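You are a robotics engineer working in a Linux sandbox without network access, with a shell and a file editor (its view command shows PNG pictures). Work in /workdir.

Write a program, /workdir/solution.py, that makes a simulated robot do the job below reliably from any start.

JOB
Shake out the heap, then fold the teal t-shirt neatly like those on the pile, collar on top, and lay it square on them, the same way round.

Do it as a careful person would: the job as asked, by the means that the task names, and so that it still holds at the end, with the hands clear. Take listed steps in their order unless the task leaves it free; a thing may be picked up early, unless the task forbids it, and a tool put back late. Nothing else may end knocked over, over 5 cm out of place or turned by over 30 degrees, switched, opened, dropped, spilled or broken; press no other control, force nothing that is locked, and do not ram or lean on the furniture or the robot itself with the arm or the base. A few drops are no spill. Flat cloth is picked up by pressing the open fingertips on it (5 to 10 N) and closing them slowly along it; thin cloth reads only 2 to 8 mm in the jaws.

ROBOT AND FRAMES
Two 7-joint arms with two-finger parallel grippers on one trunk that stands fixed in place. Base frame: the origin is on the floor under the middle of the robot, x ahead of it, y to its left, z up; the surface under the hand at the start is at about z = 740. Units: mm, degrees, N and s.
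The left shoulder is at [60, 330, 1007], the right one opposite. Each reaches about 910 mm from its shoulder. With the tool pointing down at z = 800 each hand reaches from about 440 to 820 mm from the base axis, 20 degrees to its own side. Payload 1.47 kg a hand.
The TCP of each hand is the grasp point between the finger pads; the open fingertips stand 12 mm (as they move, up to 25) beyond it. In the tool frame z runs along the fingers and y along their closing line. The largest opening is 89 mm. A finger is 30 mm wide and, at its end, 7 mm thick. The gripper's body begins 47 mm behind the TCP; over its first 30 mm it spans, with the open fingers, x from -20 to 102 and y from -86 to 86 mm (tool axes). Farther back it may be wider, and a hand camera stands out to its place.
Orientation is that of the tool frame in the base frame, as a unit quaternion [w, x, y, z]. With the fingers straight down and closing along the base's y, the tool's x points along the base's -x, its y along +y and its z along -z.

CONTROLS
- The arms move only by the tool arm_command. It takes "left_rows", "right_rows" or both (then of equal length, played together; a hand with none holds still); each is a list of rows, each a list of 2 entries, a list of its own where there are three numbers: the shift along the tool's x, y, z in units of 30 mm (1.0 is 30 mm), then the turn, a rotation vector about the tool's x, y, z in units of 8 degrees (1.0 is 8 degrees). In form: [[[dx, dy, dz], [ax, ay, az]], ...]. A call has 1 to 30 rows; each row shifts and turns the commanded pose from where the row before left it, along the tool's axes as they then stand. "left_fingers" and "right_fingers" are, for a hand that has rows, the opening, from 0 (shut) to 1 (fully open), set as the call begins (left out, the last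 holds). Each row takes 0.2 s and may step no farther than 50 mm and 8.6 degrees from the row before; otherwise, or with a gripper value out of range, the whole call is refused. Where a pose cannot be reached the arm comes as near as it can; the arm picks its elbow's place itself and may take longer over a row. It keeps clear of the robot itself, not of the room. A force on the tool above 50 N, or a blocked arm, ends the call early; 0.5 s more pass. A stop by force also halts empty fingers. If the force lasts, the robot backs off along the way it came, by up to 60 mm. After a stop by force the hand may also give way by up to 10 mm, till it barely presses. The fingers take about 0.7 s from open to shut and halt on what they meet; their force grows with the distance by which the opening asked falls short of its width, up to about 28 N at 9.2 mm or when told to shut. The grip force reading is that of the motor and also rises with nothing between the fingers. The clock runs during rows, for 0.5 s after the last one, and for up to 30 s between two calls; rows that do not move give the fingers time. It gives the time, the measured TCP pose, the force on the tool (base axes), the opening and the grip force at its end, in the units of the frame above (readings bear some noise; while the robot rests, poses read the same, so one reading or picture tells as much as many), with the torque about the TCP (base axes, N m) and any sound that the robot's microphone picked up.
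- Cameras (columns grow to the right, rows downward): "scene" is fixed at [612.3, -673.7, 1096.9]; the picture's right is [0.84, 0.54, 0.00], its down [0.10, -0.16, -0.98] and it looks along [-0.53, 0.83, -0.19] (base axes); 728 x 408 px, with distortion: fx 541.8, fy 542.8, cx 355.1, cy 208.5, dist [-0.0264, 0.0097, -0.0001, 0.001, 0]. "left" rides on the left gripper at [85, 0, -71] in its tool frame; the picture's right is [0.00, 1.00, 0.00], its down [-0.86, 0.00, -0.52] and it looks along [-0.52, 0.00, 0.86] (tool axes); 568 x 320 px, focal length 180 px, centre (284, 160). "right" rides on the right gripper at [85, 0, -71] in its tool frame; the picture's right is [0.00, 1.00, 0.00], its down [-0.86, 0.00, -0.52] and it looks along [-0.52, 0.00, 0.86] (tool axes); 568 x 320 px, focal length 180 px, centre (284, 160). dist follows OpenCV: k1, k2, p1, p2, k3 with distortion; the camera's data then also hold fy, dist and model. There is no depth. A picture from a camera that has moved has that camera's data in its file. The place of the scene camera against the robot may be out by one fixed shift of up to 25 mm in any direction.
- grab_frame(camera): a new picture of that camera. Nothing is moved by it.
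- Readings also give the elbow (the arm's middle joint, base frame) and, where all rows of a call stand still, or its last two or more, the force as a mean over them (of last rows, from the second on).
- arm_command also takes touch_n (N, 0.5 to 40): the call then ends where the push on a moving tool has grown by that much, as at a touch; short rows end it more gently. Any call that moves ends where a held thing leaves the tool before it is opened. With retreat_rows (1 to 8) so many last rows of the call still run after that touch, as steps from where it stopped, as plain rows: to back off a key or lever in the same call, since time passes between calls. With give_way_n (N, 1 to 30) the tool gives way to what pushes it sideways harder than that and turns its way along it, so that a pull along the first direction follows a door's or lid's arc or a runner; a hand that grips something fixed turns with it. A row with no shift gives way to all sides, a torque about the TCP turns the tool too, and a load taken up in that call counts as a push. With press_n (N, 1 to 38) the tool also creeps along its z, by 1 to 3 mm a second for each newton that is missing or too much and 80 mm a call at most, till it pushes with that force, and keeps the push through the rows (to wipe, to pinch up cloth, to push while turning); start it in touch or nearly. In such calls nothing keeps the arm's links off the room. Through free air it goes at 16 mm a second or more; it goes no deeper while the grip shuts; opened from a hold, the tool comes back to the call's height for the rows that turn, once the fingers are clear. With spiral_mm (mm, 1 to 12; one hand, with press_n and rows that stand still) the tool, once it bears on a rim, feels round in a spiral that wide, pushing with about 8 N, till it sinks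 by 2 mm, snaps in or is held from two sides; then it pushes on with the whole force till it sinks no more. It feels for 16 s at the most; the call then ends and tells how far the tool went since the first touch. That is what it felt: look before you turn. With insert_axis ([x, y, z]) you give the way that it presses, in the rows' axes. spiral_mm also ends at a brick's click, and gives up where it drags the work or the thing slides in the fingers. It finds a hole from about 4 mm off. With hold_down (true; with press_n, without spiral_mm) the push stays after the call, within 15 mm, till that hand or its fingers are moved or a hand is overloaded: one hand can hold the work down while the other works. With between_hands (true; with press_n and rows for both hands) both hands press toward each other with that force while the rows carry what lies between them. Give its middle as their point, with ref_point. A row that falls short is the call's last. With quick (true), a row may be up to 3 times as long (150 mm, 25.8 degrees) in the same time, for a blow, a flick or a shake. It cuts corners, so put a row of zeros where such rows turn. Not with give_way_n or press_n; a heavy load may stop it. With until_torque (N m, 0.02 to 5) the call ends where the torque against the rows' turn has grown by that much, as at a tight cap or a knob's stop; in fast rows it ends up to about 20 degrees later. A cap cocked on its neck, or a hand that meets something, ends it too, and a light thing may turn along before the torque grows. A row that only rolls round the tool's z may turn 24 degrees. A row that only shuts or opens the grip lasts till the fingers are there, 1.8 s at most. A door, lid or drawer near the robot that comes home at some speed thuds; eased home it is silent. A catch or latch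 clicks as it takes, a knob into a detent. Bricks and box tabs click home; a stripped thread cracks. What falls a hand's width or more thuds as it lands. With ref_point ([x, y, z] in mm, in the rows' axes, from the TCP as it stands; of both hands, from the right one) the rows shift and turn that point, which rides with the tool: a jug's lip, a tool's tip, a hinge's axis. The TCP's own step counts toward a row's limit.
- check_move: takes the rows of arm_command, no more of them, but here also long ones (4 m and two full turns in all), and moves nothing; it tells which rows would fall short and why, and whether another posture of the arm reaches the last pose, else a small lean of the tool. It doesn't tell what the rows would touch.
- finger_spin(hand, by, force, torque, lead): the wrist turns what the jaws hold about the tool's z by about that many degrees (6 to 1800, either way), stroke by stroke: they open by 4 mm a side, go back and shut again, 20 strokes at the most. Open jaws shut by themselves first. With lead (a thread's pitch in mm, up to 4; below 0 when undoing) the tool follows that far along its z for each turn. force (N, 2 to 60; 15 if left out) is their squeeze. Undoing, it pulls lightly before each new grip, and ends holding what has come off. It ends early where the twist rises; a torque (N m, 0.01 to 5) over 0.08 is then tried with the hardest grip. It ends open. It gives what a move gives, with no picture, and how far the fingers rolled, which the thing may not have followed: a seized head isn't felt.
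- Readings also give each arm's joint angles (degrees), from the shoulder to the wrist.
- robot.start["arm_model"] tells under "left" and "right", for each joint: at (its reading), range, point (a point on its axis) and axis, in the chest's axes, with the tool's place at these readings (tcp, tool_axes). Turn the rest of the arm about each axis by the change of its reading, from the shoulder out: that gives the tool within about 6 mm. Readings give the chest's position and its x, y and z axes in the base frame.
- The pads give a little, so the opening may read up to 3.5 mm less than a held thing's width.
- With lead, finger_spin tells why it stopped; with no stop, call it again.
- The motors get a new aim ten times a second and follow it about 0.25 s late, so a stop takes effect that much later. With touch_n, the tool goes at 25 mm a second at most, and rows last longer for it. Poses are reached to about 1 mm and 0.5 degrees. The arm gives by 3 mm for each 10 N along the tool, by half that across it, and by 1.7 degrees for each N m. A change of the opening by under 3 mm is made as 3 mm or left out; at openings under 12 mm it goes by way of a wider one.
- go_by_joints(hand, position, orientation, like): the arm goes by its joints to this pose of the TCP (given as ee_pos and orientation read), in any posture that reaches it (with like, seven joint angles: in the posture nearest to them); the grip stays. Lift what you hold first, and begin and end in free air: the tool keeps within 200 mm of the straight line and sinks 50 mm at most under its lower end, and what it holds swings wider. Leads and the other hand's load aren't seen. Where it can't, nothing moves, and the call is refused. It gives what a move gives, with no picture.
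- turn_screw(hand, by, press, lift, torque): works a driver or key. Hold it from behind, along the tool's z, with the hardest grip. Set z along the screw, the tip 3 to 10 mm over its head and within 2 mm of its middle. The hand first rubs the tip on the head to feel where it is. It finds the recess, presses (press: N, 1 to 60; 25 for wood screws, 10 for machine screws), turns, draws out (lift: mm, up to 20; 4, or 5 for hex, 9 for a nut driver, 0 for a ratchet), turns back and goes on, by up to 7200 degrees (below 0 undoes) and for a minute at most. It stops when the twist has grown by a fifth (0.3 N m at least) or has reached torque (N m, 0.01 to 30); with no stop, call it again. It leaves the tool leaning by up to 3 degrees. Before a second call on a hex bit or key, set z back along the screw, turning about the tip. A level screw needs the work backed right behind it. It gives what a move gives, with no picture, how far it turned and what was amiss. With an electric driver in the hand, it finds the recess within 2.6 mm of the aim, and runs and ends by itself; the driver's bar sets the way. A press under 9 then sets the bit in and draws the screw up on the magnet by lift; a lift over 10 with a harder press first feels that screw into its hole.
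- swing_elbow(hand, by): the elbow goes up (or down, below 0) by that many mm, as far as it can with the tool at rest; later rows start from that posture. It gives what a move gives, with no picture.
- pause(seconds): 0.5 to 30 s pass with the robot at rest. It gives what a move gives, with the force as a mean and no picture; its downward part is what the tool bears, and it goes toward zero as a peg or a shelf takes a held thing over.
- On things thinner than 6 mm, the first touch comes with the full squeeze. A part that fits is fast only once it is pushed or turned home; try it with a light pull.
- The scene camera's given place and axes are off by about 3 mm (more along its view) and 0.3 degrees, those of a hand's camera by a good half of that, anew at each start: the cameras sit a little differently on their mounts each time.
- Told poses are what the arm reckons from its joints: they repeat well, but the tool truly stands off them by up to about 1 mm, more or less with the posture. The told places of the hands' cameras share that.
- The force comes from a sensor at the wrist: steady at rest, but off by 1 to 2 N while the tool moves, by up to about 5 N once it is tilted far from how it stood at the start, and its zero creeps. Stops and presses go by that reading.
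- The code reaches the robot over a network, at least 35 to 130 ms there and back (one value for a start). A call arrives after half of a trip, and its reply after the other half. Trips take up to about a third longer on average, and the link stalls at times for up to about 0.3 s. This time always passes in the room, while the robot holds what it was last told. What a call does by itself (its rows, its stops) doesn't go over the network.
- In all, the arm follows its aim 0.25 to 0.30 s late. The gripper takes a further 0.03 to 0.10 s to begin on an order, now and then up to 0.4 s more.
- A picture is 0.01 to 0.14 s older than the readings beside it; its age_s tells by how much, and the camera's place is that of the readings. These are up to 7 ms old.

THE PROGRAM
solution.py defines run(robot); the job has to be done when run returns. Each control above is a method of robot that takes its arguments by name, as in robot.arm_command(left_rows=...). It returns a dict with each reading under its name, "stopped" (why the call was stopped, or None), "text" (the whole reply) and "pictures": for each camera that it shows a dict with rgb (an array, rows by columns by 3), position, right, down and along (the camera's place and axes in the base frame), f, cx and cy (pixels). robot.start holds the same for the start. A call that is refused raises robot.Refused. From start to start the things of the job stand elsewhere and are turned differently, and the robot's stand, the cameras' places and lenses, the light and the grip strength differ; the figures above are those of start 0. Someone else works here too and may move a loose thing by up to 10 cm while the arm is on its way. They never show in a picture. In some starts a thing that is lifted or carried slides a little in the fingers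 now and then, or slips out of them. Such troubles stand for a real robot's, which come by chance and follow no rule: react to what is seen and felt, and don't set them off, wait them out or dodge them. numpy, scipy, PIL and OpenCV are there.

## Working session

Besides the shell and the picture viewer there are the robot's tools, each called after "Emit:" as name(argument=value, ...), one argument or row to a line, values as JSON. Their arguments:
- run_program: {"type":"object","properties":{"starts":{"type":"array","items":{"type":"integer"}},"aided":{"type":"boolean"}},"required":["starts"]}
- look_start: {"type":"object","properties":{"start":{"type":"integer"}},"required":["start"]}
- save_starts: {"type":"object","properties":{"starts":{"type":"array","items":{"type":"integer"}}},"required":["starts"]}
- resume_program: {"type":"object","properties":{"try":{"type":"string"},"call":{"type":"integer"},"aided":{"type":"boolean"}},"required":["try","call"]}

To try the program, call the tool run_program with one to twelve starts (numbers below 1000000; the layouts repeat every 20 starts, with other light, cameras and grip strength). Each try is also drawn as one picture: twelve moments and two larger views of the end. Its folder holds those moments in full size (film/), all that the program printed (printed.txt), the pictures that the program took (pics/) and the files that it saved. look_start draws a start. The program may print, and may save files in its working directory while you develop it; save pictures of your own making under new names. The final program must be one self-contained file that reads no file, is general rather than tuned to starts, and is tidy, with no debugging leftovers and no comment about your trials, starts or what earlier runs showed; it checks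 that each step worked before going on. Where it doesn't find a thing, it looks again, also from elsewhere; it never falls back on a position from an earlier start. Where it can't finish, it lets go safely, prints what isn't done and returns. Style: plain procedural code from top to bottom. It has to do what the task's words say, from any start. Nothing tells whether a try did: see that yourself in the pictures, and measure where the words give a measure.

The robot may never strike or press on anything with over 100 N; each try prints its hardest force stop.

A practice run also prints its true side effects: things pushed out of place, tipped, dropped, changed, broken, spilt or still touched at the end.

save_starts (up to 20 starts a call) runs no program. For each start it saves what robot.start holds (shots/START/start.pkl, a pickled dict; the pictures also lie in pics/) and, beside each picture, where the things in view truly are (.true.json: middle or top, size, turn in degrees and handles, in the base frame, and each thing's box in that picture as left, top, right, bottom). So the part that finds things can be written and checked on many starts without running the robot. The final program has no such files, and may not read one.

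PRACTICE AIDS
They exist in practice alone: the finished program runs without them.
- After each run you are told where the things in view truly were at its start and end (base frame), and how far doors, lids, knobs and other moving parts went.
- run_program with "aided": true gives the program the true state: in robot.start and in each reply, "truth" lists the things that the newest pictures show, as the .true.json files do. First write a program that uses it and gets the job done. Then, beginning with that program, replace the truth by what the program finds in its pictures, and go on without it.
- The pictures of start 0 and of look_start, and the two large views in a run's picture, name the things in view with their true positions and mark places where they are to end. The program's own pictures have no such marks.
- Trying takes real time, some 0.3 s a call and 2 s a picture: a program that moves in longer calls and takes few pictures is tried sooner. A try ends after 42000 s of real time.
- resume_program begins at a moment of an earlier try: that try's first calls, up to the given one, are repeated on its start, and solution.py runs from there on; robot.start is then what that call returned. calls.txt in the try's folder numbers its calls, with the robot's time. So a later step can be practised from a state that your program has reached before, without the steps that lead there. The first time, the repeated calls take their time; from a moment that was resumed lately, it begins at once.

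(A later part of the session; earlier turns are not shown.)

```bash
cd /workdir; cat dev/geo.py dev/kin.py dev/fake.py dev/lib1.py
```

```text
import pickle,numpy as np,cv2,json
def project(p,P):
    d=np.asarray(P,float)-np.asarray(p['position'])
    x=d@np.asarray(p['right']);y=d@np.asarray(p['down']);z=d@np.asarray(p['along'])
    zz=np.where(z>1,z,1)
    x=x/zz;y=y/zz
    if 'dist' in p:
        k1,k2,p1,p2,k3=p['dist'];r2=x*x+y*y
        g=1+k1*r2+k2*r2*r2+k3*r2**3
        x,y=x*g+2*p1*x*y+p2*(r2+2*x*x),y*g+p1*(r2+2*y*y)+2*p2*x*y
    u=p['cx']+p['f']*x;v=p['cy']+p.get('fy',p['f'])*y
    return np.where(z>1,u,-1e4),np.where(z>1,v,-1e4)
def ortho(p,z=740,x0=0,x1=1000,y0=-1000,y1=700,s=2.0):
    xs=np.arange(x1,x0,-s);ys=np.arange(y1,y0,-s)
    X,Y=np.meshgrid(xs,ys,indexing='ij')
    u,v=project(p,np.stack([X,Y,np.full_like(X,z)],-1))
    return cv2.remap(np.ascontiguousarray(p['rgb']),u.astype(np.float32),v.astype(np.float32),cv2.INTER_LINEAR)
def grid(im,x1=1000,y1=700,s=2.0,step=100):
    im=im.copy();h,w=im.shape[:2];ov=im.copy()
    for x in range(int(x1//step*step),int(x1-h*s),-step):
        r=int((x1-x)/s);cv2.line(ov,(0,r),(w,r),(255,255,0),1)
    for y in range(int(y1//step*step),int(y1-w*s),-step):
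        c=int((y1-y)/s);cv2.line(ov,(c,0),(c,h),(255,255,0),1)
    im=cv2.addWeighted(im,.8,ov,.2,0)
    for x in range(int(x1//step*step),int(x1-h*s),-step):
        r=int((x1-x)/s);cv2.putText(im,str(x),(2,r-2),0,.35,(255,255,0),1)
    for y in range(int(y1//step*step),int(y1-w*s),-step):
        c=int((y1-y)/s);cv2.putText(im,str(y),(c+2,h-4),0,.35,(255,255,0),1)
    return im
def loadpic(f):
    p=json.load(open(f[:-4]+'.json'));p['rgb']=cv2.imread(f)[:,:,::-1].copy();return p
import numpy as np,pickle
from scipy.spatial.transform import Rotation as Rot
M=pickle.load(open('/workdir/shots/0/start.pkl','rb'))['arm_model']
CH=np.array([0,0,1007.])
def rotm(a,t):
    K=np.array([[0,-a[2],a[1]],[a[2],0,-a[0]],[-a[1],a[0],0]])
    return np.eye(3)+np.sin(t)*K+(1-np.cos(t))*K@K
def fk(h,q):
    m=M[h];R=np.eye(3);t=np.zeros(3);P=[];A=[]
    for i in range(7):
        a=np.array(m['axis'][i]);a/=np.linalg.norm(a);p=np.array(m['point'][i])
        P.append(R@p+t+CH);A.append(R@a)
        Q=rotm(a,np.radians(q[i]-m['at'][i]))
        t=R@(p-Q@p)+t;R=R@Q
    return R@np.array(m['tcp'])+t+CH,R@np.array(m['tool_axes']).T,np.array(P),np.array(A)
if __name__=='__main__':
    np.set_printoptions(precision=2,suppress=True)
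    for h in M:
        print(h,*fk(h,np.zeros(7)),sep='\n')
    print(fk('right',[-47.4, -65.2, 86.0, 146.5, 72.5, 71.7, 168.0])[:2])
    print(fk('left',[32.0, -26.7, -20.8, 111.9, -5.5, 87.8, -174.8])[2])
import sys,pickle,numpy as np,json
sys.path.insert(0,'/workdir/dev');sys.path.insert(0,'/workdir')
from kin import fk
from scipy.spatial.transform import Rotation as Rot
LIM=np.array([[-175,175],[-116,118],[-175,175],[-3,181],[-175,175],[-95,178],[-175,175]],float)
def ik(h,q,p,R,it=30):
    q=np.array(q,float)
    for _ in range(it):
        t,Q,P,A=fk(h,q);e=np.r_[p-t,300*Rot.from_matrix(R@Q.T).as_rotvec()]
        if np.linalg.norm(e)<.2:break
        J=np.vstack([np.cross(A,t-P).T,300*A.T]);d=J.T@np.linalg.solve(J@J.T+100*np.eye(6),e)
        d*=min(1,.2/np.abs(d).max());q=np.clip(q+np.degrees(d),LIM[:,0],LIM[:,1])
    return q,np.linalg.norm(e)
class Fake:
    class Refused(Exception):pass
    def __init__(s,k):
        s.start=pickle.load(open(f'/workdir/shots/{k}/start.pkl','rb'));s.start['truth']=json.load(open(f'/workdir/shots/{k}/pics/000_left.true.json'))['things']
        s.q={h:np.array(s.start[h+'_joint angles']) for h in('left','right')};s.c={h:fk(h,s.q[h])[:2] for h in s.q};s.t=0
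    def rep(s):
        r={'t':round(s.t,1),'stopped':None}
        for h in s.q:
            p,R,P,A=fk(h,s.q[h]);x=Rot.from_matrix(R).as_quat()
            r.update({h+'_ee_pos':p.round().tolist(),h+'_orientation':[x[3],*x[:3]],h+'_contact_force':0,h+'_opening':3,h+'_joint angles':s.q[h].round().tolist()})
        return r
    def go_by_joints(s,hand,position,orientation,like):
        R=Rot.from_quat([*orientation[1:],orientation[0]]).as_matrix();s.q[hand],e=ik(hand,like,np.array(position),R,100);s.c[hand]=(np.array(position),R);s.t+=3.6;return s.rep()
    def arm_command(s,**a):
        for h in s.q:
            rows=a.get(h+'_rows',[]);worst=0;ymax=0;j6=99;dq=0
            for d,w in rows:
                k=3 if a.get('quick') else 1
                assert np.linalg.norm(d)*30<=50*k and np.linalg.norm(w)*8<=8.6*k
                p,R=s.c[h];s.c[h]=(p+R@d*30,R@Rot.from_rotvec(np.radians(w)*8).as_matrix())
                q0=s.q[h];s.q[h],e=ik(h,s.q[h],*s.c[h]);worst=max(worst,e);ymax=max(ymax,fk(h,s.q[h])[2][2:,1].max());j6=min(j6,s.q[h][5]);dq=max(dq,np.abs(q0-s.q[h]).max());n=len(rows)
            if rows and (worst>2 or ymax>385 or j6<8 or dq>25): print('  !!',h,'short',round(worst),'ymax',round(ymax),'j6',round(j6),'dq',round(dq))
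        s.t+=n*.22+1;return s.rep()
    def grab_frame(s,camera): return {'pictures':s.start['pictures']}
import numpy as np, cv2, time, pickle
from scipy.spatial.transform import Rotation as Rot
S={}
HANDS=('left','right')
SH={'left':np.array([60.,330,1007]),'right':np.array([60.,-330,1007])}
TABLE=740.
def V(*a): return np.array(a,float)
def unit(v): return np.asarray(v,float)/np.linalg.norm(v)
def meas(h):
    r=S['r'];q=r[h+'_orientation']
    return np.array(r[h+'_ee_pos'],float),Rot.from_quat([q[1],q[2],q[3],q[0]]).as_matrix()
def quat(R):
    q=Rot.from_matrix(R).as_quat();return [float(q[3]),float(q[0]),float(q[1]),float(q[2])]
def rotv(a,deg): return Rot.from_rotvec(unit(a)*np.radians(deg)).as_matrix()
def dirv(a): return V(np.cos(np.radians(a)),np.sin(np.radians(a)),0)
def azim(h,p): return np.degrees(np.arctan2(p[1]-SH[h][1],p[0]-SH[h][0]))
def leaned(yaw,az,tilt): return rotv(dirv(az-90),tilt)@rotv([0,0,1],yaw)@np.diag([1.,-1,-1])
def stretch(h,p,R):
    z=R[:,2];b=p-247*z;r=dirv(azim(h,p));n=np.cross(z,np.cross(V(0,0,1),r));n=n/np.linalg.norm(n)
    return np.linalg.norm(b-76*n-SH[h])
def ori(h,p,yaw=None,az=None,t0=0,lim=605):
    p=np.asarray(p,float)
    az=azim(h,p) if az is None else az
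    yaw=az if yaw is None else yaw
    ts=np.arange(t0,135,3.);d=[stretch(h,p,leaned(yaw,az,t)) for t in ts]
    ok=[t for t,e in zip(ts,d) if e<=max(lim,min(d)+8)]
    return leaned(yaw,az,ok[0])
def log(tag):
    r=S['r']
    print(f"[{tag}] t={r['t']} wall={time.time()-S['t0']:.0f} stop={r['stopped']}")
    for h in HANDS:
        if h+'_ee_pos' in r: print('    ',h[0],r[h+'_ee_pos'],'F',r[h+'_contact_force'],'op',r[h+'_opening'],'J',r[h+'_joint angles'],'err',np.round(np.linalg.norm(meas(h)[0]-S['cmd'][h][0]),1))
def rows_of(p,R,poses):
    out=[]
    for q,Q in poses:
        out.append([list(map(float,R.T@(q-p)/30)),list(map(float,np.degrees(Rot.from_matrix(R.T@Q).as_rotvec())/8))])
        p,R=q,Q
    return out
def sync(hs):
    for h in hs: S['cmd'][h]=meas(h)
def play(paths,fingers={},**kw):
    n=len(next(iter(paths.values())))
    for i in range(0,n,30):
        a=dict(kw)
        for h,ps in paths.items():
            a[h+'_rows']=rows_of(*S['cmd'][h],ps[i:i+30]);S['cmd'][h]=ps[i:i+30][-1]
            if h in fingers: a[h+'_fingers']=fingers[h]
        S['r']=S['robot'].arm_command(**a)
        if S['r']['stopped'] or 'press_n' in kw: sync(paths)
        if S['r']['stopped']: break
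    return S['r']
def go(ways,step=48,fingers={},**kw):
    """ways: list of dict hand->(p,R) (optionally 'step')"""
    hs=[h for h in HANDS if any(h in w for w in ways)]
    cur={h:S['cmd'][h] for h in hs};paths={h:[] for h in hs}
    quick=max([step]+[w.get('step',0) for w in ways])>50
    for w in ways:
        st=w.get('step',step);turn=8.3 if not quick else min(24,max(8.3,st/6))
        n=w.get('n',1);seg={}
        for h in hs:
            p,R=cur[h];q,Q=w.get(h,cur[h]);q=np.array(q,float);Q=R if Q is None else Q
            rv=Rot.from_matrix(R.T@Q).as_rotvec();seg[h]=(p,R,q,rv);cur[h]=(q,Q)
            n=max(n,int(np.ceil(np.linalg.norm(q-p)/st)),int(np.ceil(np.degrees(np.linalg.norm(rv))/turn)))
        for h,(p,R,q,rv) in seg.items():
            paths[h]+=[(p+(q-p)*t,R@Rot.from_rotvec(rv*t).as_matrix()) for t in np.arange(1,n+1)/n]
    if quick: kw['quick']=True
    return play(paths,fingers,**kw)
def at(h,p,**k): return {h:(V(*p),ori(h,p,**k))}
def grip(n=3,kw={},**f):
    return play({h:[S['cmd'][h]]*n for h in f},f,**kw)
def gbj(h,p,R,like):
    S['r']=S['robot'].go_by_joints(hand=h,position=list(map(float,p)),orientation=quat(R),like=like);S['cmd'][h]=(V(*p),R)
def snap(c):
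    r=S['robot'].grab_frame(camera=c)
    t=[t for t in r.get('truth',[]) if 'lab' in t['name']]
    if t:
        S['T']=t[0];print('   truth',c,t[0]['own_corners'],'neck',t[0]['neck'],'open',t[0]['lies_open'],'top',t[0]['top_z'])
    return r['pictures'][c]
def teal(rgb):
    f=np.log(cv2.GaussianBlur(np.asarray(rgb),(0,0),.8).astype(np.float32)+4)
    m=((2*f[...,1]-f[...,0]-f[...,2]>.22)&(f[...,1]-f[...,0]>.25)).astype(np.uint8)
    return cv2.morphologyEx(m,cv2.MORPH_OPEN,np.ones((3,3),np.uint8))
def onplane(p,u,v,z=TABLE+4):
    d=np.asarray(p['along'])+np.outer((u-p['cx'])/p['f'],p['right'])+np.outer((v-p['cy'])/p['f'],p['down'])
    k=(z-p['position'][2])/np.minimum(d[:,2],-1e-3)
    return np.asarray(p['position'])+d*k[:,None]
def init(robot):
    S['robot']=robot;S['r']=robot.start;S['t0']=time.time();S['cmd']={};sync(HANDS)
```

```bash
cd /workdir; cat dev/jit.py; cat dev/exp005.py | sed -n 1,400p
```

```text
"""Tiny JIT: a Python subset -> x86-64 AVX2. Floats are 4-lane doubles (scalars broadcast, vectors xyz_)."""
import ast,inspect,textwrap,ctypes,mmap,struct,numpy as np
G=[0,1,6,7,8,9,10,11]
class C:
    def __init__(s,fn):
        s.t=ast.parse(textwrap.dedent(inspect.getsource(fn))).body[0];s.b=bytearray();s.var={};s.n=0;s.consts={};s.lab=[];s.fix=[];s.loops=[]
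        s.args=[(a.arg,a.annotation.value) for a in s.t.args.args]
        for a,t in s.args:s.slot(a,t)
        s.slot('_ret','i');s.end=s.L()
        s.e(0x53,0x48,0x89,0xfb);s.block(s.t.body);s.mark(s.end);s.e(0xc5,0xf8,0x77,0x5b,0xc3)
        for p,l in s.fix:s.b[p:p+4]=struct.pack('<i',s.lab[l]-p-4)
        s.m=mmap.mmap(-1,len(s.b)+64,prot=7);s.m.write(s.b)
        s.f=ctypes.CFUNCTYPE(None,ctypes.c_void_p)(ctypes.addressof(ctypes.c_char.from_buffer(s.m)))
        raw=np.zeros(s.n*4+8);o=(-raw.ctypes.data%32)//8;s.fr=raw[o:o+s.n*4].reshape(-1,4);s.fi=s.fr.view(np.int64);s.ad=s.fr.ctypes.data
        for v,k in s.consts.items():s.fr[k//32]=v
    def __call__(s,*a):
        assert len(a)==len(s.args)
        for i,((n,t),v) in enumerate(zip(s.args,a)):
            if t=='i':s.fi[i,0]=v
            elif t=='f':s.fr[i]=v
            else:
                assert v.flags.c_contiguous and v.dtype==(np.int64 if t=='I' else np.float64),n
                s.fi[i,0]=v.ctypes.data
        s.f(s.ad);return int(s.fi[len(s.args),0])
    def slot(s,n,t):
        if n not in s.var:s.var[n]=(s.n*32,t);s.n+=1
        return s.var[n][0]
    def const(s,v):
        v=tuple(v) if isinstance(v,tuple) else (float(v),)*4
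        if v not in s.consts:s.consts[v]=s.n*32;s.n+=1
        return s.consts[v]
    def e(s,*b):s.b+=bytes(b)
    def L(s):s.lab.append(None);return len(s.lab)-1
    def mark(s,l):s.lab[l]=len(s.b)
    def jmp(s,l,cc=None):
        s.e(0xe9) if cc is None else s.e(0x0f,0x80+cc)
        s.fix.append((len(s.b),l));s.e(0,0,0,0)
    def rm(s,reg,rm):
        if isinstance(rm,int):return 0,rm>>3,bytes([0xc0|(reg&7)<<3|rm&7])
        if rm[0]=='f':return 0,0,bytes([0x80|(reg&7)<<3|3])+struct.pack('<i',rm[1])
        _,b,i,sc=rm;return i>>3,b>>3,bytes([0x44|(reg&7)<<3,sc<<6|(i&7)<<3|b&7,0])
    def op(s,o,reg,rm):
        x,b,m=s.rm(reg,rm);s.e(0x48|(reg>>3)<<2|x<<1|b,*(o if isinstance(o,tuple) else (o,)));s.b+=m
    def vex(s,o,reg,v,rm,mp=1,pp=1,L=1,W=0,imm=None):
        x,b,m=s.rm(reg,rm);s.e(0xc4,(~(reg>>3)&1)<<7|(~x&1)<<6|(~b&1)<<5|mp,W<<7|(~v&15)<<3|L<<2|pp,o);s.b+=m
        if imm is not None:s.e(imm)
    def perm(s,d,a,imm):s.vex(1,d,0,a,mp=3,W=1,imm=imm)
    def ty(s,n):
        if isinstance(n,ast.Constant):return 'i' if isinstance(n.value,int) else 'f'
        if isinstance(n,ast.Name):return s.var[n.id][1]
        if isinstance(n,ast.Subscript):return 'i' if s.var[n.value.id][1]=='I' else 'f'
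        if isinstance(n,ast.UnaryOp):return s.ty(n.operand)
        if isinstance(n,ast.BinOp):return 'i' if s.ty(n.left)==s.ty(n.right)=='i' and not isinstance(n.op,ast.Div) else 'f'
        if n.func.id=='int':return 'i'
        if n.func.id in('min','max'):return 'i' if all(s.ty(a)=='i' for a in n.args) else 'f'
        return 'f'
    def addr(s,n,g):
        o,t=s.var[n.value.id];s.I(n.slice,g)
        if t=='V':s.op(0xc1,4,G[g]);s.e(2)
        s.op(0x8b,2,('f',o));return ('m',2,G[g],3),t
    def I(s,n,g,d=12):
        r=G[g];assert s.ty(n)=='i',ast.unparse(n)
        if isinstance(n,ast.Constant):s.op(0xc7,0,r);s.b+=struct.pack('<i',n.value)
        elif isinstance(n,ast.Name):s.op(0x8b,r,('f',s.var[n.id][0]))
        elif isinstance(n,ast.Subscript):s.op(0x8b,r,s.addr(n,g)[0])
        elif isinstance(n,ast.UnaryOp):s.I(n.operand,g);s.op(0xf7,3,r)
        elif isinstance(n,ast.BinOp):
            s.I(n.left,g);s.I(n.right,g+1);s.op({ast.Add:3,ast.Sub:0x2b,ast.Mult:(0x0f,0xaf),ast.BitAnd:0x23}[type(n.op)],r,G[g+1])
        elif n.func.id=='int':
            s.F(n.args[0],d,g);s.vex(9,d,0,d,mp=3,imm=9);s.vex(0x2c,r,0,d,pp=3,L=0,W=1)
        else:
            s.I(n.args[0],g);s.I(n.args[1],g+1);s.op(0x3b,r,G[g+1]);s.op((0x0f,0x4f if n.func.id=='min' else 0x4c),r,G[g+1])
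    def Fm(s,n,d,g):
        if isinstance(n,ast.Constant):return ('f',s.const(n.value))
        if isinstance(n,ast.Name) and s.var[n.id][1]=='f':return ('f',s.var[n.id][0])
        s.F(n,d,g);return d
    def F(s,n,d,g):
        assert d<16
        if isinstance(n,ast.Constant) or isinstance(n,ast.Name) and s.ty(n)=='f':s.vex(0x10,d,0,s.Fm(n,d,g))
        elif s.ty(n)=='i':s.I(n,g);s.vex(0x57,d,d,d);s.vex(0x2a,d,d,G[g],pp=3,L=0,W=1);s.perm(d,d,0)
        elif isinstance(n,ast.Subscript):
            a,t=s.addr(n,g);s.vex(0x10,d,0,a) if t=='V' else s.vex(0x19,d,0,a,mp=2)
        elif isinstance(n,ast.UnaryOp):s.F(n.operand,d,g);s.vex(0x59,d,d,('f',s.const(-1.)))
        elif isinstance(n,ast.BinOp):
            s.F(n.left,d,g);s.vex({ast.Add:0x58,ast.Sub:0x5c,ast.Mult:0x59,ast.Div:0x5e}[type(n.op)],d,d,s.Fm(n.right,d+1,g))
        else:
            f,a=n.func.id,n.args;s.F(a[0],d,g)
            if f=='sqrt':s.vex(0x51,d,d,d,pp=3,L=0);s.perm(d,d,0)
            elif f=='abs':s.vex(0x59,d+1,d,('f',s.const(-1.)));s.vex(0x5f,d,d,d+1)
            elif f in('min','max'):s.vex(0x5d if f=='min' else 0x5f,d,d,s.Fm(a[1],d+1,g))
            elif f in('X_','Y_','Z_'):s.perm(d,d,{'X_':0,'Y_':0x55,'Z_':0xaa}[f])
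            elif f=='dot':
                s.vex(0x59,d,d,s.Fm(a[1],d+1,g));s.perm(d+1,d,0x55);s.perm(d+2,d,0xaa);s.perm(d,d,0);s.vex(0x58,d,d,d+1);s.vex(0x58,d,d,d+2)
            elif f=='cross':
                s.F(a[1],d+1,g);s.perm(d+2,d+1,0xc9);s.vex(0x59,d+2,d+2,d);s.perm(d,d,0xc9);s.vex(0x59,d,d,d+1);s.vex(0x5c,d,d+2,d);s.perm(d,d,0xc9)
            elif f=='vec':
                s.vex(0x59,d,d,('f',s.const((1.,0.,0.,0.))))
                for k in(1,2):s.F(a[k],d+1,g);s.vex(0x0d,d,d,d+1,mp=3,imm=1<<k)
            elif f!='float':raise Exception(f)
    def cond(s,n,l,when):
        if isinstance(n,ast.BoolOp):
            if isinstance(n.op,ast.Or)==when:
                for v in n.values:s.cond(v,l,when)
            else:
                k=s.L()
                for v in n.values[:-1]:s.cond(v,k,not when)
                s.cond(n.values[-1],l,when);s.mark(k)
            return
        a,b,o=n.left,n.comparators[0],type(n.ops[0])
        if s.ty(a)==s.ty(b)=='i':
            s.I(a,0);s.I(b,1);s.op(0x3b,0,1);cc={ast.Lt:12,ast.GtE:13,ast.LtE:14,ast.Gt:15,ast.Eq:4,ast.NotEq:5}[o]
        else:
            s.F(a,0,0);s.vex(0x2e,0,0,s.Fm(b,1,0),L=0);cc={ast.Lt:2,ast.GtE:3,ast.LtE:6,ast.Gt:7,ast.Eq:4,ast.NotEq:5}[o]
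        s.jmp(l,cc if when else cc^1)
    def assign(s,t,v):
        if isinstance(t,ast.Name):
            o=s.slot(t.id,s.ty(v))
            if s.var[t.id][1]=='i':s.I(v,0);s.op(0x89,0,('f',o))
            else:s.F(v,0,0);s.vex(0x11,0,0,('f',o))
        elif s.var[t.value.id][1]=='I':s.I(v,0);s.op(0x89,0,s.addr(t,1)[0])
        else:
            s.F(v,0,0);a,k=s.addr(t,0);s.vex(0x11,0,0,a) if k=='V' else s.vex(0x11,0,0,a,pp=3,L=0)
    def block(s,b):
        for n in b:
            if isinstance(n,ast.Assign):s.assign(n.targets[0],n.value)
            elif isinstance(n,ast.AugAssign):s.assign(n.target,ast.BinOp(n.target,n.op,n.value))
            elif isinstance(n,ast.If):
                a,e=s.L(),s.L();s.cond(n.test,a,False);s.block(n.body)
                if n.orelse:s.jmp(e)
                s.mark(a);s.block(n.orelse);s.mark(e)
            elif isinstance(n,ast.For):
                r=n.iter.args;r=[ast.Constant(0)]+r if len(r)==1 else r;h=ast.Name(f'_h{len(s.lab)}');a,c,e=s.L(),s.L(),s.L()
                s.assign(h,r[1]);s.assign(n.target,r[0]);s.mark(a);s.cond(ast.Compare(n.target,[ast.Lt()],[h]),e,False)
                s.loops.append((c,e));s.block(n.body);s.loops.pop();s.mark(c);s.assign(n.target,ast.BinOp(n.target,ast.Add(),ast.Constant(1)));s.jmp(a);s.mark(e)
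            elif isinstance(n,ast.Continue):s.jmp(s.loops[-1][0])
            elif isinstance(n,ast.Break):s.jmp(s.loops[-1][1])
            elif isinstance(n,ast.Return):s.assign(ast.Name('_ret'),n.value);s.jmp(s.end)
            else:raise Exception(ast.dump(n))
jit=C
if __name__=='__main__':
    @jit
    def t(A:'V',O:'F',K:'I',n:'i',c:'f'):
        m=0
        for i in range(n):
            a=A[i];b=A[K[i]]
            if X_(a)>0.5 and (i<2 or Y_(b)<c): m+=1
            O[i]=sqrt(abs(dot(cross(a,b),vec(1.0,2,i))))+min(i,2)*c-int(-Z_(a)*10)
        return m
    A=np.random.rand(5,4);O=np.zeros(5);K=np.array([1,2,3,4,0]);m=t(A,O,K,5,.5);i=np.arange(5)
    print(O-(np.sqrt(np.abs((np.cross(A[:,:3],A[K,:3])*np.c_[i*0+1,i*0+2,i]).sum(1)))+np.minimum(i,2)*.5-np.floor(-A[:,2]*10)),m,((A[:,0]>.5)&((i<2)|(A[K,1]<.5))).sum())
import numpy as np, cv2, time, pickle
from scipy.spatial.transform import Rotation as Rot
S={}
HANDS=('left','right')
SH={'left':np.array([60.,330,1007]),'right':np.array([60.,-330,1007])}
TABLE=740.
def V(*a): return np.array(a,float)
def unit(v): return np.asarray(v,float)/np.linalg.norm(v)
def meas(h):
    r=S['r'];q=r[h+'_orientation']
    return np.array(r[h+'_ee_pos'],float),Rot.from_quat([q[1],q[2],q[3],q[0]]).as_matrix()
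def quat(R):
    q=Rot.from_matrix(R).as_quat();return [float(q[3]),float(q[0]),float(q[1]),float(q[2])]
def rotv(a,deg): return Rot.from_rotvec(unit(a)*np.radians(deg)).as_matrix()
def dirv(a): return V(np.cos(np.radians(a)),np.sin(np.radians(a)),0)
def azim(h,p): return np.degrees(np.arctan2(p[1]-SH[h][1],p[0]-SH[h][0]))
def leaned(yaw,az,tilt): return rotv(dirv(az-90),tilt)@rotv([0,0,1],yaw)@np.diag([1.,-1,-1])
def stretch(h,p,R):
    z=R[:,2];b=p-247*z;r=dirv(azim(h,p));n=np.cross(z,np.cross(V(0,0,1),r));n=n/np.linalg.norm(n)
    return np.linalg.norm(b-76*n-SH[h])
def ori(h,p,yaw=None,az=None,t0=0,lim=605):
    p=np.asarray(p,float)
    az=azim(h,p) if az is None else az
    yaw=az if yaw is None else yaw
    ts=np.arange(t0,135,3.);d=[stretch(h,p,leaned(yaw,az,t)) for t in ts]
    ok=[t for t,e in zip(ts,d) if e<=max(lim,min(d)+8)]
    return leaned(yaw,az,ok[0])
def log(tag):
    r=S['r']
    print(f"[{tag}] t={r['t']} wall={time.time()-S['t0']:.0f} stop={r['stopped']}")
    for h in HANDS:
        if h+'_ee_pos' in r: print('    ',h[0],r[h+'_ee_pos'],'F',r[h+'_contact_force'],'op',r[h+'_opening'],'J',r[h+'_joint angles'],'err',np.round(np.linalg.norm(meas(h)[0]-S['cmd'][h][0]),1))
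def rows_of(p,R,poses):
    out=[]
    for q,Q in poses:
        out.append([list(map(float,R.T@(q-p)/30)),list(map(float,np.degrees(Rot.from_matrix(R.T@Q).as_rotvec())/8))])
        p,R=q,Q
    return out
def sync(hs):
    for h in hs: S['cmd'][h]=meas(h)
def play(paths,fingers={},**kw):
    n=len(next(iter(paths.values())))
    for i in range(0,n,30):
        a=dict(kw)
        for h,ps in paths.items():
            a[h+'_rows']=rows_of(*S['cmd'][h],ps[i:i+30]);S['cmd'][h]=ps[i:i+30][-1]
            if h in fingers: a[h+'_fingers']=fingers[h]
        S['r']=S['robot'].arm_command(**a)
        if S['r']['stopped'] or 'press_n' in kw: sync(paths)
        if S['r']['stopped']: break
    return S['r']
def go(ways,step=48,fingers={},**kw):
    """ways: list of dict hand->(p,R) (optionally 'step')"""
    hs=[h for h in HANDS if any(h in w for w in ways)]
    cur={h:S['cmd'][h] for h in hs};paths={h:[] for h in hs}
    quick=max([step]+[w.get('step',0) for w in ways])>50
    for w in ways:
        st=w.get('step',step);turn=8.3 if not quick else min(24,max(8.3,st/6))
        n=w.get('n',1);seg={}
        for h in hs:
            p,R=cur[h];q,Q=w.get(h,cur[h]);q=np.array(q,float);Q=R if Q is None else Q
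            rv=Rot.from_matrix(R.T@Q).as_rotvec();seg[h]=(p,R,q,rv);cur[h]=(q,Q)
            n=max(n,int(np.ceil(np.linalg.norm(q-p)/st)),int(np.ceil(np.degrees(np.linalg.norm(rv))/turn)))
        for h,(p,R,q,rv) in seg.items():
            paths[h]+=[(p+(q-p)*t,R@Rot.from_rotvec(rv*t).as_matrix()) for t in np.arange(1,n+1)/n]
    if quick: kw['quick']=True
    return play(paths,fingers,**kw)
def at(h,p,**k): return {h:(V(*p),ori(h,p,**k))}
def grip(n=3,kw={},**f):
    return play({h:[S['cmd'][h]]*n for h in f},f,**kw)
def gbj(h,p,R,like):
    S['r']=S['robot'].go_by_joints(hand=h,position=list(map(float,p)),orientation=quat(R),like=like);S['cmd'][h]=(V(*p),R)
def snap(c):
    r=S['robot'].grab_frame(camera=c)
    t=[t for t in r.get('truth',[]) if 'lab' in t['name']]
    if t:
        S['T']=t[0];print('   truth',c,t[0]['own_corners'],'neck',t[0]['neck'],'open',t[0]['lies_open'],'top',t[0]['top_z'])
    return r['pictures'][c]
def teal(rgb):
    f=np.log(cv2.GaussianBlur(np.asarray(rgb),(0,0),.8).astype(np.float32)+4)
    m=((2*f[...,1]-f[...,0]-f[...,2]>.22)&(f[...,1]-f[...,0]>.25)).astype(np.uint8)
    return cv2.morphologyEx(m,cv2.MORPH_OPEN,np.ones((3,3),np.uint8))
def onplane(p,u,v,z=TABLE+4):
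    d=np.asarray(p['along'])+np.outer((u-p['cx'])/p['f'],p['right'])+np.outer((v-p['cy'])/p['f'],p['down'])
    k=(z-p['position'][2])/np.minimum(d[:,2],-1e-3)
    return np.asarray(p['position'])+d*k[:,None]
def init(robot):
    S['robot']=robot;S['r']=robot.start;S['t0']=time.time();S['cmd']={};sync(HANDS)
def cloth_pts(c,ymax=45):
    p=snap(c);v,u=np.nonzero(teal(p['rgb']));P=onplane(p,u,v)
    return P[(P[:,1]<ymax)&(P[:,1]>-900)&(P[:,0]>0)&(P[:,0]<900)]
def tip(P,d,inset=28):
    s=P@d;e=np.sort(s)[-5];q=P[s>e-2*inset].mean(0)
    t=P[s>e-8].mean(0)
    return t+unit(q-t)*inset
def pinch(tg,K):
    """tg: hand->(xy,yaw)"""
    w1={};w2={};w3={}
    for h,(q,yaw) in tg.items():
        p=V(q[0],q[1],TABLE+26);az=None
        if stretch(h,p,leaned(yaw,0,0))>630:
            a=azim(h,p);az=yaw=a+np.clip((yaw-a+90)%180-90,-30,30)
        R=ori(h,p,yaw=yaw,az=az,lim=630)
        dz=15*np.sqrt(max(0,1-R[2,2]**2))+24.6*(-R[2,2])-(6 if K['op']>.7 else 0)
        p[2]=TABLE+dz
        w1[h]=(p+V(0,0,90),R);w2[h]=(p+V(0,0,20),R);w3[h]=(p+V(0,0,K['dz']),R)
    go([dict(w1,step=100),dict(w2,step=45),dict(w3,step=12)],fingers={h:K['op'] for h in tg});log('down')
    if K['press']:
        for h in tg: grip(4,dict(press_n=7),**{h:0})
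    else: grip(3,**{h:0 for h in tg})
    log('shut')
def run(robot):
    init(robot)
    xs=[385.6,461.7,461.9,387.2,390.8,389.2,518.2,392.0,442.7,387.4,460.7,462.1]
    k=int(np.argmin(np.abs(np.array(xs)-robot.start['left_ee_pos'][0])))
    K=dict(op=[.45,.6,.45][k%3],press=k%2==0,dz=[2,1][k%2],shake=k%4<2)
    print(k,K)
    c=[t for t in robot.start['truth'] if 'lab' in t['name']][0]
    LP=V(400,230,1150);LR=leaned(70,-110,12)
    gbj('left',LP,LR,[15,-20,0,110,0,80,-80]);log('L')
    x,y,_=c['centre'];x+=[0,25,-25][k//4];y+=[0,20,-20,0][k%4]
    p=V(x,y,1050);gbj('right',p,ori('right',p),[35,-30,0,120,0,70,0]);log('R')
    go([{'right':(V(x,y,900),None)},{'right':(V(x,y,835),None),'step':25}],fingers={'right':.55});log('heap')
    grip(right=0);log('shut')
    def lift(y,z):
        w=[{'right':(S['cmd']['right'][0]+V(0,0,120),None),'step':60},at('right',(480,-330,1250),t0=30),at('right',(480,y,z),t0=70,lim=636)]
        if K['shake']:
            for dz in (-130,0,-130,0): w+=[{'right':(V(480,y,z+dz),None),'step':140},{}]
        go(w+[{'n':3}],step=90);log('hang');snap('left');snap('scene')
    lift(-150,1600)
    go([at('right',(480,-420,1200),t0=30),at('right',(480,-720,900))],step=70);log('laid')
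    grip(2,right=.6)
    go([{'right':(S['cmd']['right'][0]+V(0,0,100),None)},at('right',(480,-250,1130),yaw=60,t0=0)],step=110);log('look')
    P=cloth_pts('right');q=tip(P,V(0,1,0));print('tip',q)
    pinch({'right':(q,90)},K)
    lift(-150,1710)
    if S['r']['right_opening']<.7: print('lost');return
    go([at('right',(480,-480,1350),t0=50)],step=70);log('laid2')
    go([{'left':(V(480,40,1020),leaned(80,-100,0))}],step=100);log('look2')
    P=cloth_pts('left');snap('scene');q=tip(P,V(0,1,0));print('tip',q)
    pinch({'left':(q,45)},K)
    go([{'left':(S['cmd']['left'][0]+V(0,0,120),None),'step':60},{**at('left',(540,40,1400),t0=50),**at('right',(540,-690,1400),t0=50,az=-30)}],step=90);log('both up')
    if S['r']['left_opening']<.7: print('lost');return
    go([{'left':(V(540,140,1400),None),'right':(V(540,-790,1400),None)}],step=10,touch_n=4);log('taut');snap('scene');snap('left')
    L=S['cmd']['left'][0][1]-S['cmd']['right'][0][1];print('span',L)
    L=min(L-15,830)
    go([{**at('left',(330,0,1330),t0=20),**at('right',(330,-L,1330),t0=20)},{'n':2},
        {**at('left',(720,30,800),az=-25),**at('right',(720,30-L,800),az=-30)}],step=60);log('laid3')
    grip(2,left=.6,right=.6)
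    go([{h:(S['cmd'][h][0]+V(-20,0,100),None) for h in HANDS},{**at('left',(420,-50,1200),t0=20),**at('right',(480,-450,1200),t0=20,az=0)}],step=110);log('look3')
    snap('left');snap('scene');snap('right')
    C=np.array(S['T']['own_corners'])
    i=int(np.argmax(C[:2,0]));A=C[i];sl=C[2:];B=sl[np.argmin(sl[:,0])];m=V(*S['T']['centre'])
    pts=sorted([A,B],key=lambda p:-p[1]);pts=[p+unit(m-p)*30 for p in pts];print('pick',pts)
    if np.linalg.norm(pts[0][:2]-SH['left'][:2])>840 or np.linalg.norm(pts[0]-pts[1])<250 or np.linalg.norm(pts[1][:2]-SH['right'][:2])<250: print('cannot');return
    pinch({h:(p,azim(h,p)) for h,p in zip(HANDS,pts)},K)
    go([{**{h:(S['cmd'][h][0]+V(0,0,120),None) for h in HANDS},'step':60},{**at('left',(480,-40,1520),t0=60),**at('right',(480,-600,1520),t0=60)}],step=90);log('both up')
    go([{'left':(V(480,50,1520),None),'right':(V(480,-690,1520),None)}],step=10,touch_n=4);log('taut');snap('scene')
    L=S['cmd']['left'][0][1]-S['cmd']['right'][0][1]-10;print('span',L)
    go([{**at('left',(270,-30,1450),t0=30),**at('right',(270,-30-L,1450),t0=30)},{'n':2},
        {**at('left',(780,0,800),az=-25),**at('right',(780,-L,800),az=-25)}],step=60);log('laid4')
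    grip(2,left=.6,right=.6)
    go([{h:(S['cmd'][h][0]+V(-20,0,100),None) for h in HANDS},{**at('left',(420,-50,1200),t0=20),**at('right',(480,-450,1200),t0=20,az=0)}],step=110);log('look4')
    snap('left');snap('scene');snap('right')
```

```bash
cd /workdir; ls runs runs/* | head -120; ls v
```

```text
runs:
002_start1
003_start1
004_start0
004_start1
004_start2
005_start0
005_start1
005_start10
005_start11
005_start2
005_start3
005_start4
005_start5
005_start6
005_start7
005_start8
005_start9

runs/002_start1:
pics

runs/003_start1:
calls.txt
film
film.png
pics
printed.txt
solution.py

runs/004_start0:
calls.txt
film
film.png
pics
printed.txt
solution.py

runs/004_start1:
calls.txt
film
film.png
pics
printed.txt
solution.py

runs/004_start2:
calls.txt
film
film.png
pics
printed.txt
solution.py

runs/005_start0:
calls.txt
film
film.png
pics
printed.txt
solution.py

runs/005_start1:
calls.txt
film
film.png
pics
printed.txt
solution.py

runs/005_start10:
calls.txt
film
film.png
pics
printed.txt
solution.py

runs/005_start11:
calls.txt
film
film.png
pics
printed.txt
solution.py

runs/005_start2:
calls.txt
film
film.png
pics
printed.txt
solution.py

runs/005_start3:
pics
printed.txt
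solution.py

runs/005_start4:
calls.txt
film
film.png
pics
printed.txt
solution.py

runs/005_start5:
pics
printed.txt
solution.py

runs/005_start6:
calls.txt
film
film.png
pics
printed.txt
solution.py

a.png
starts0.png
starts1.png
starts2.png
starts3.png
```

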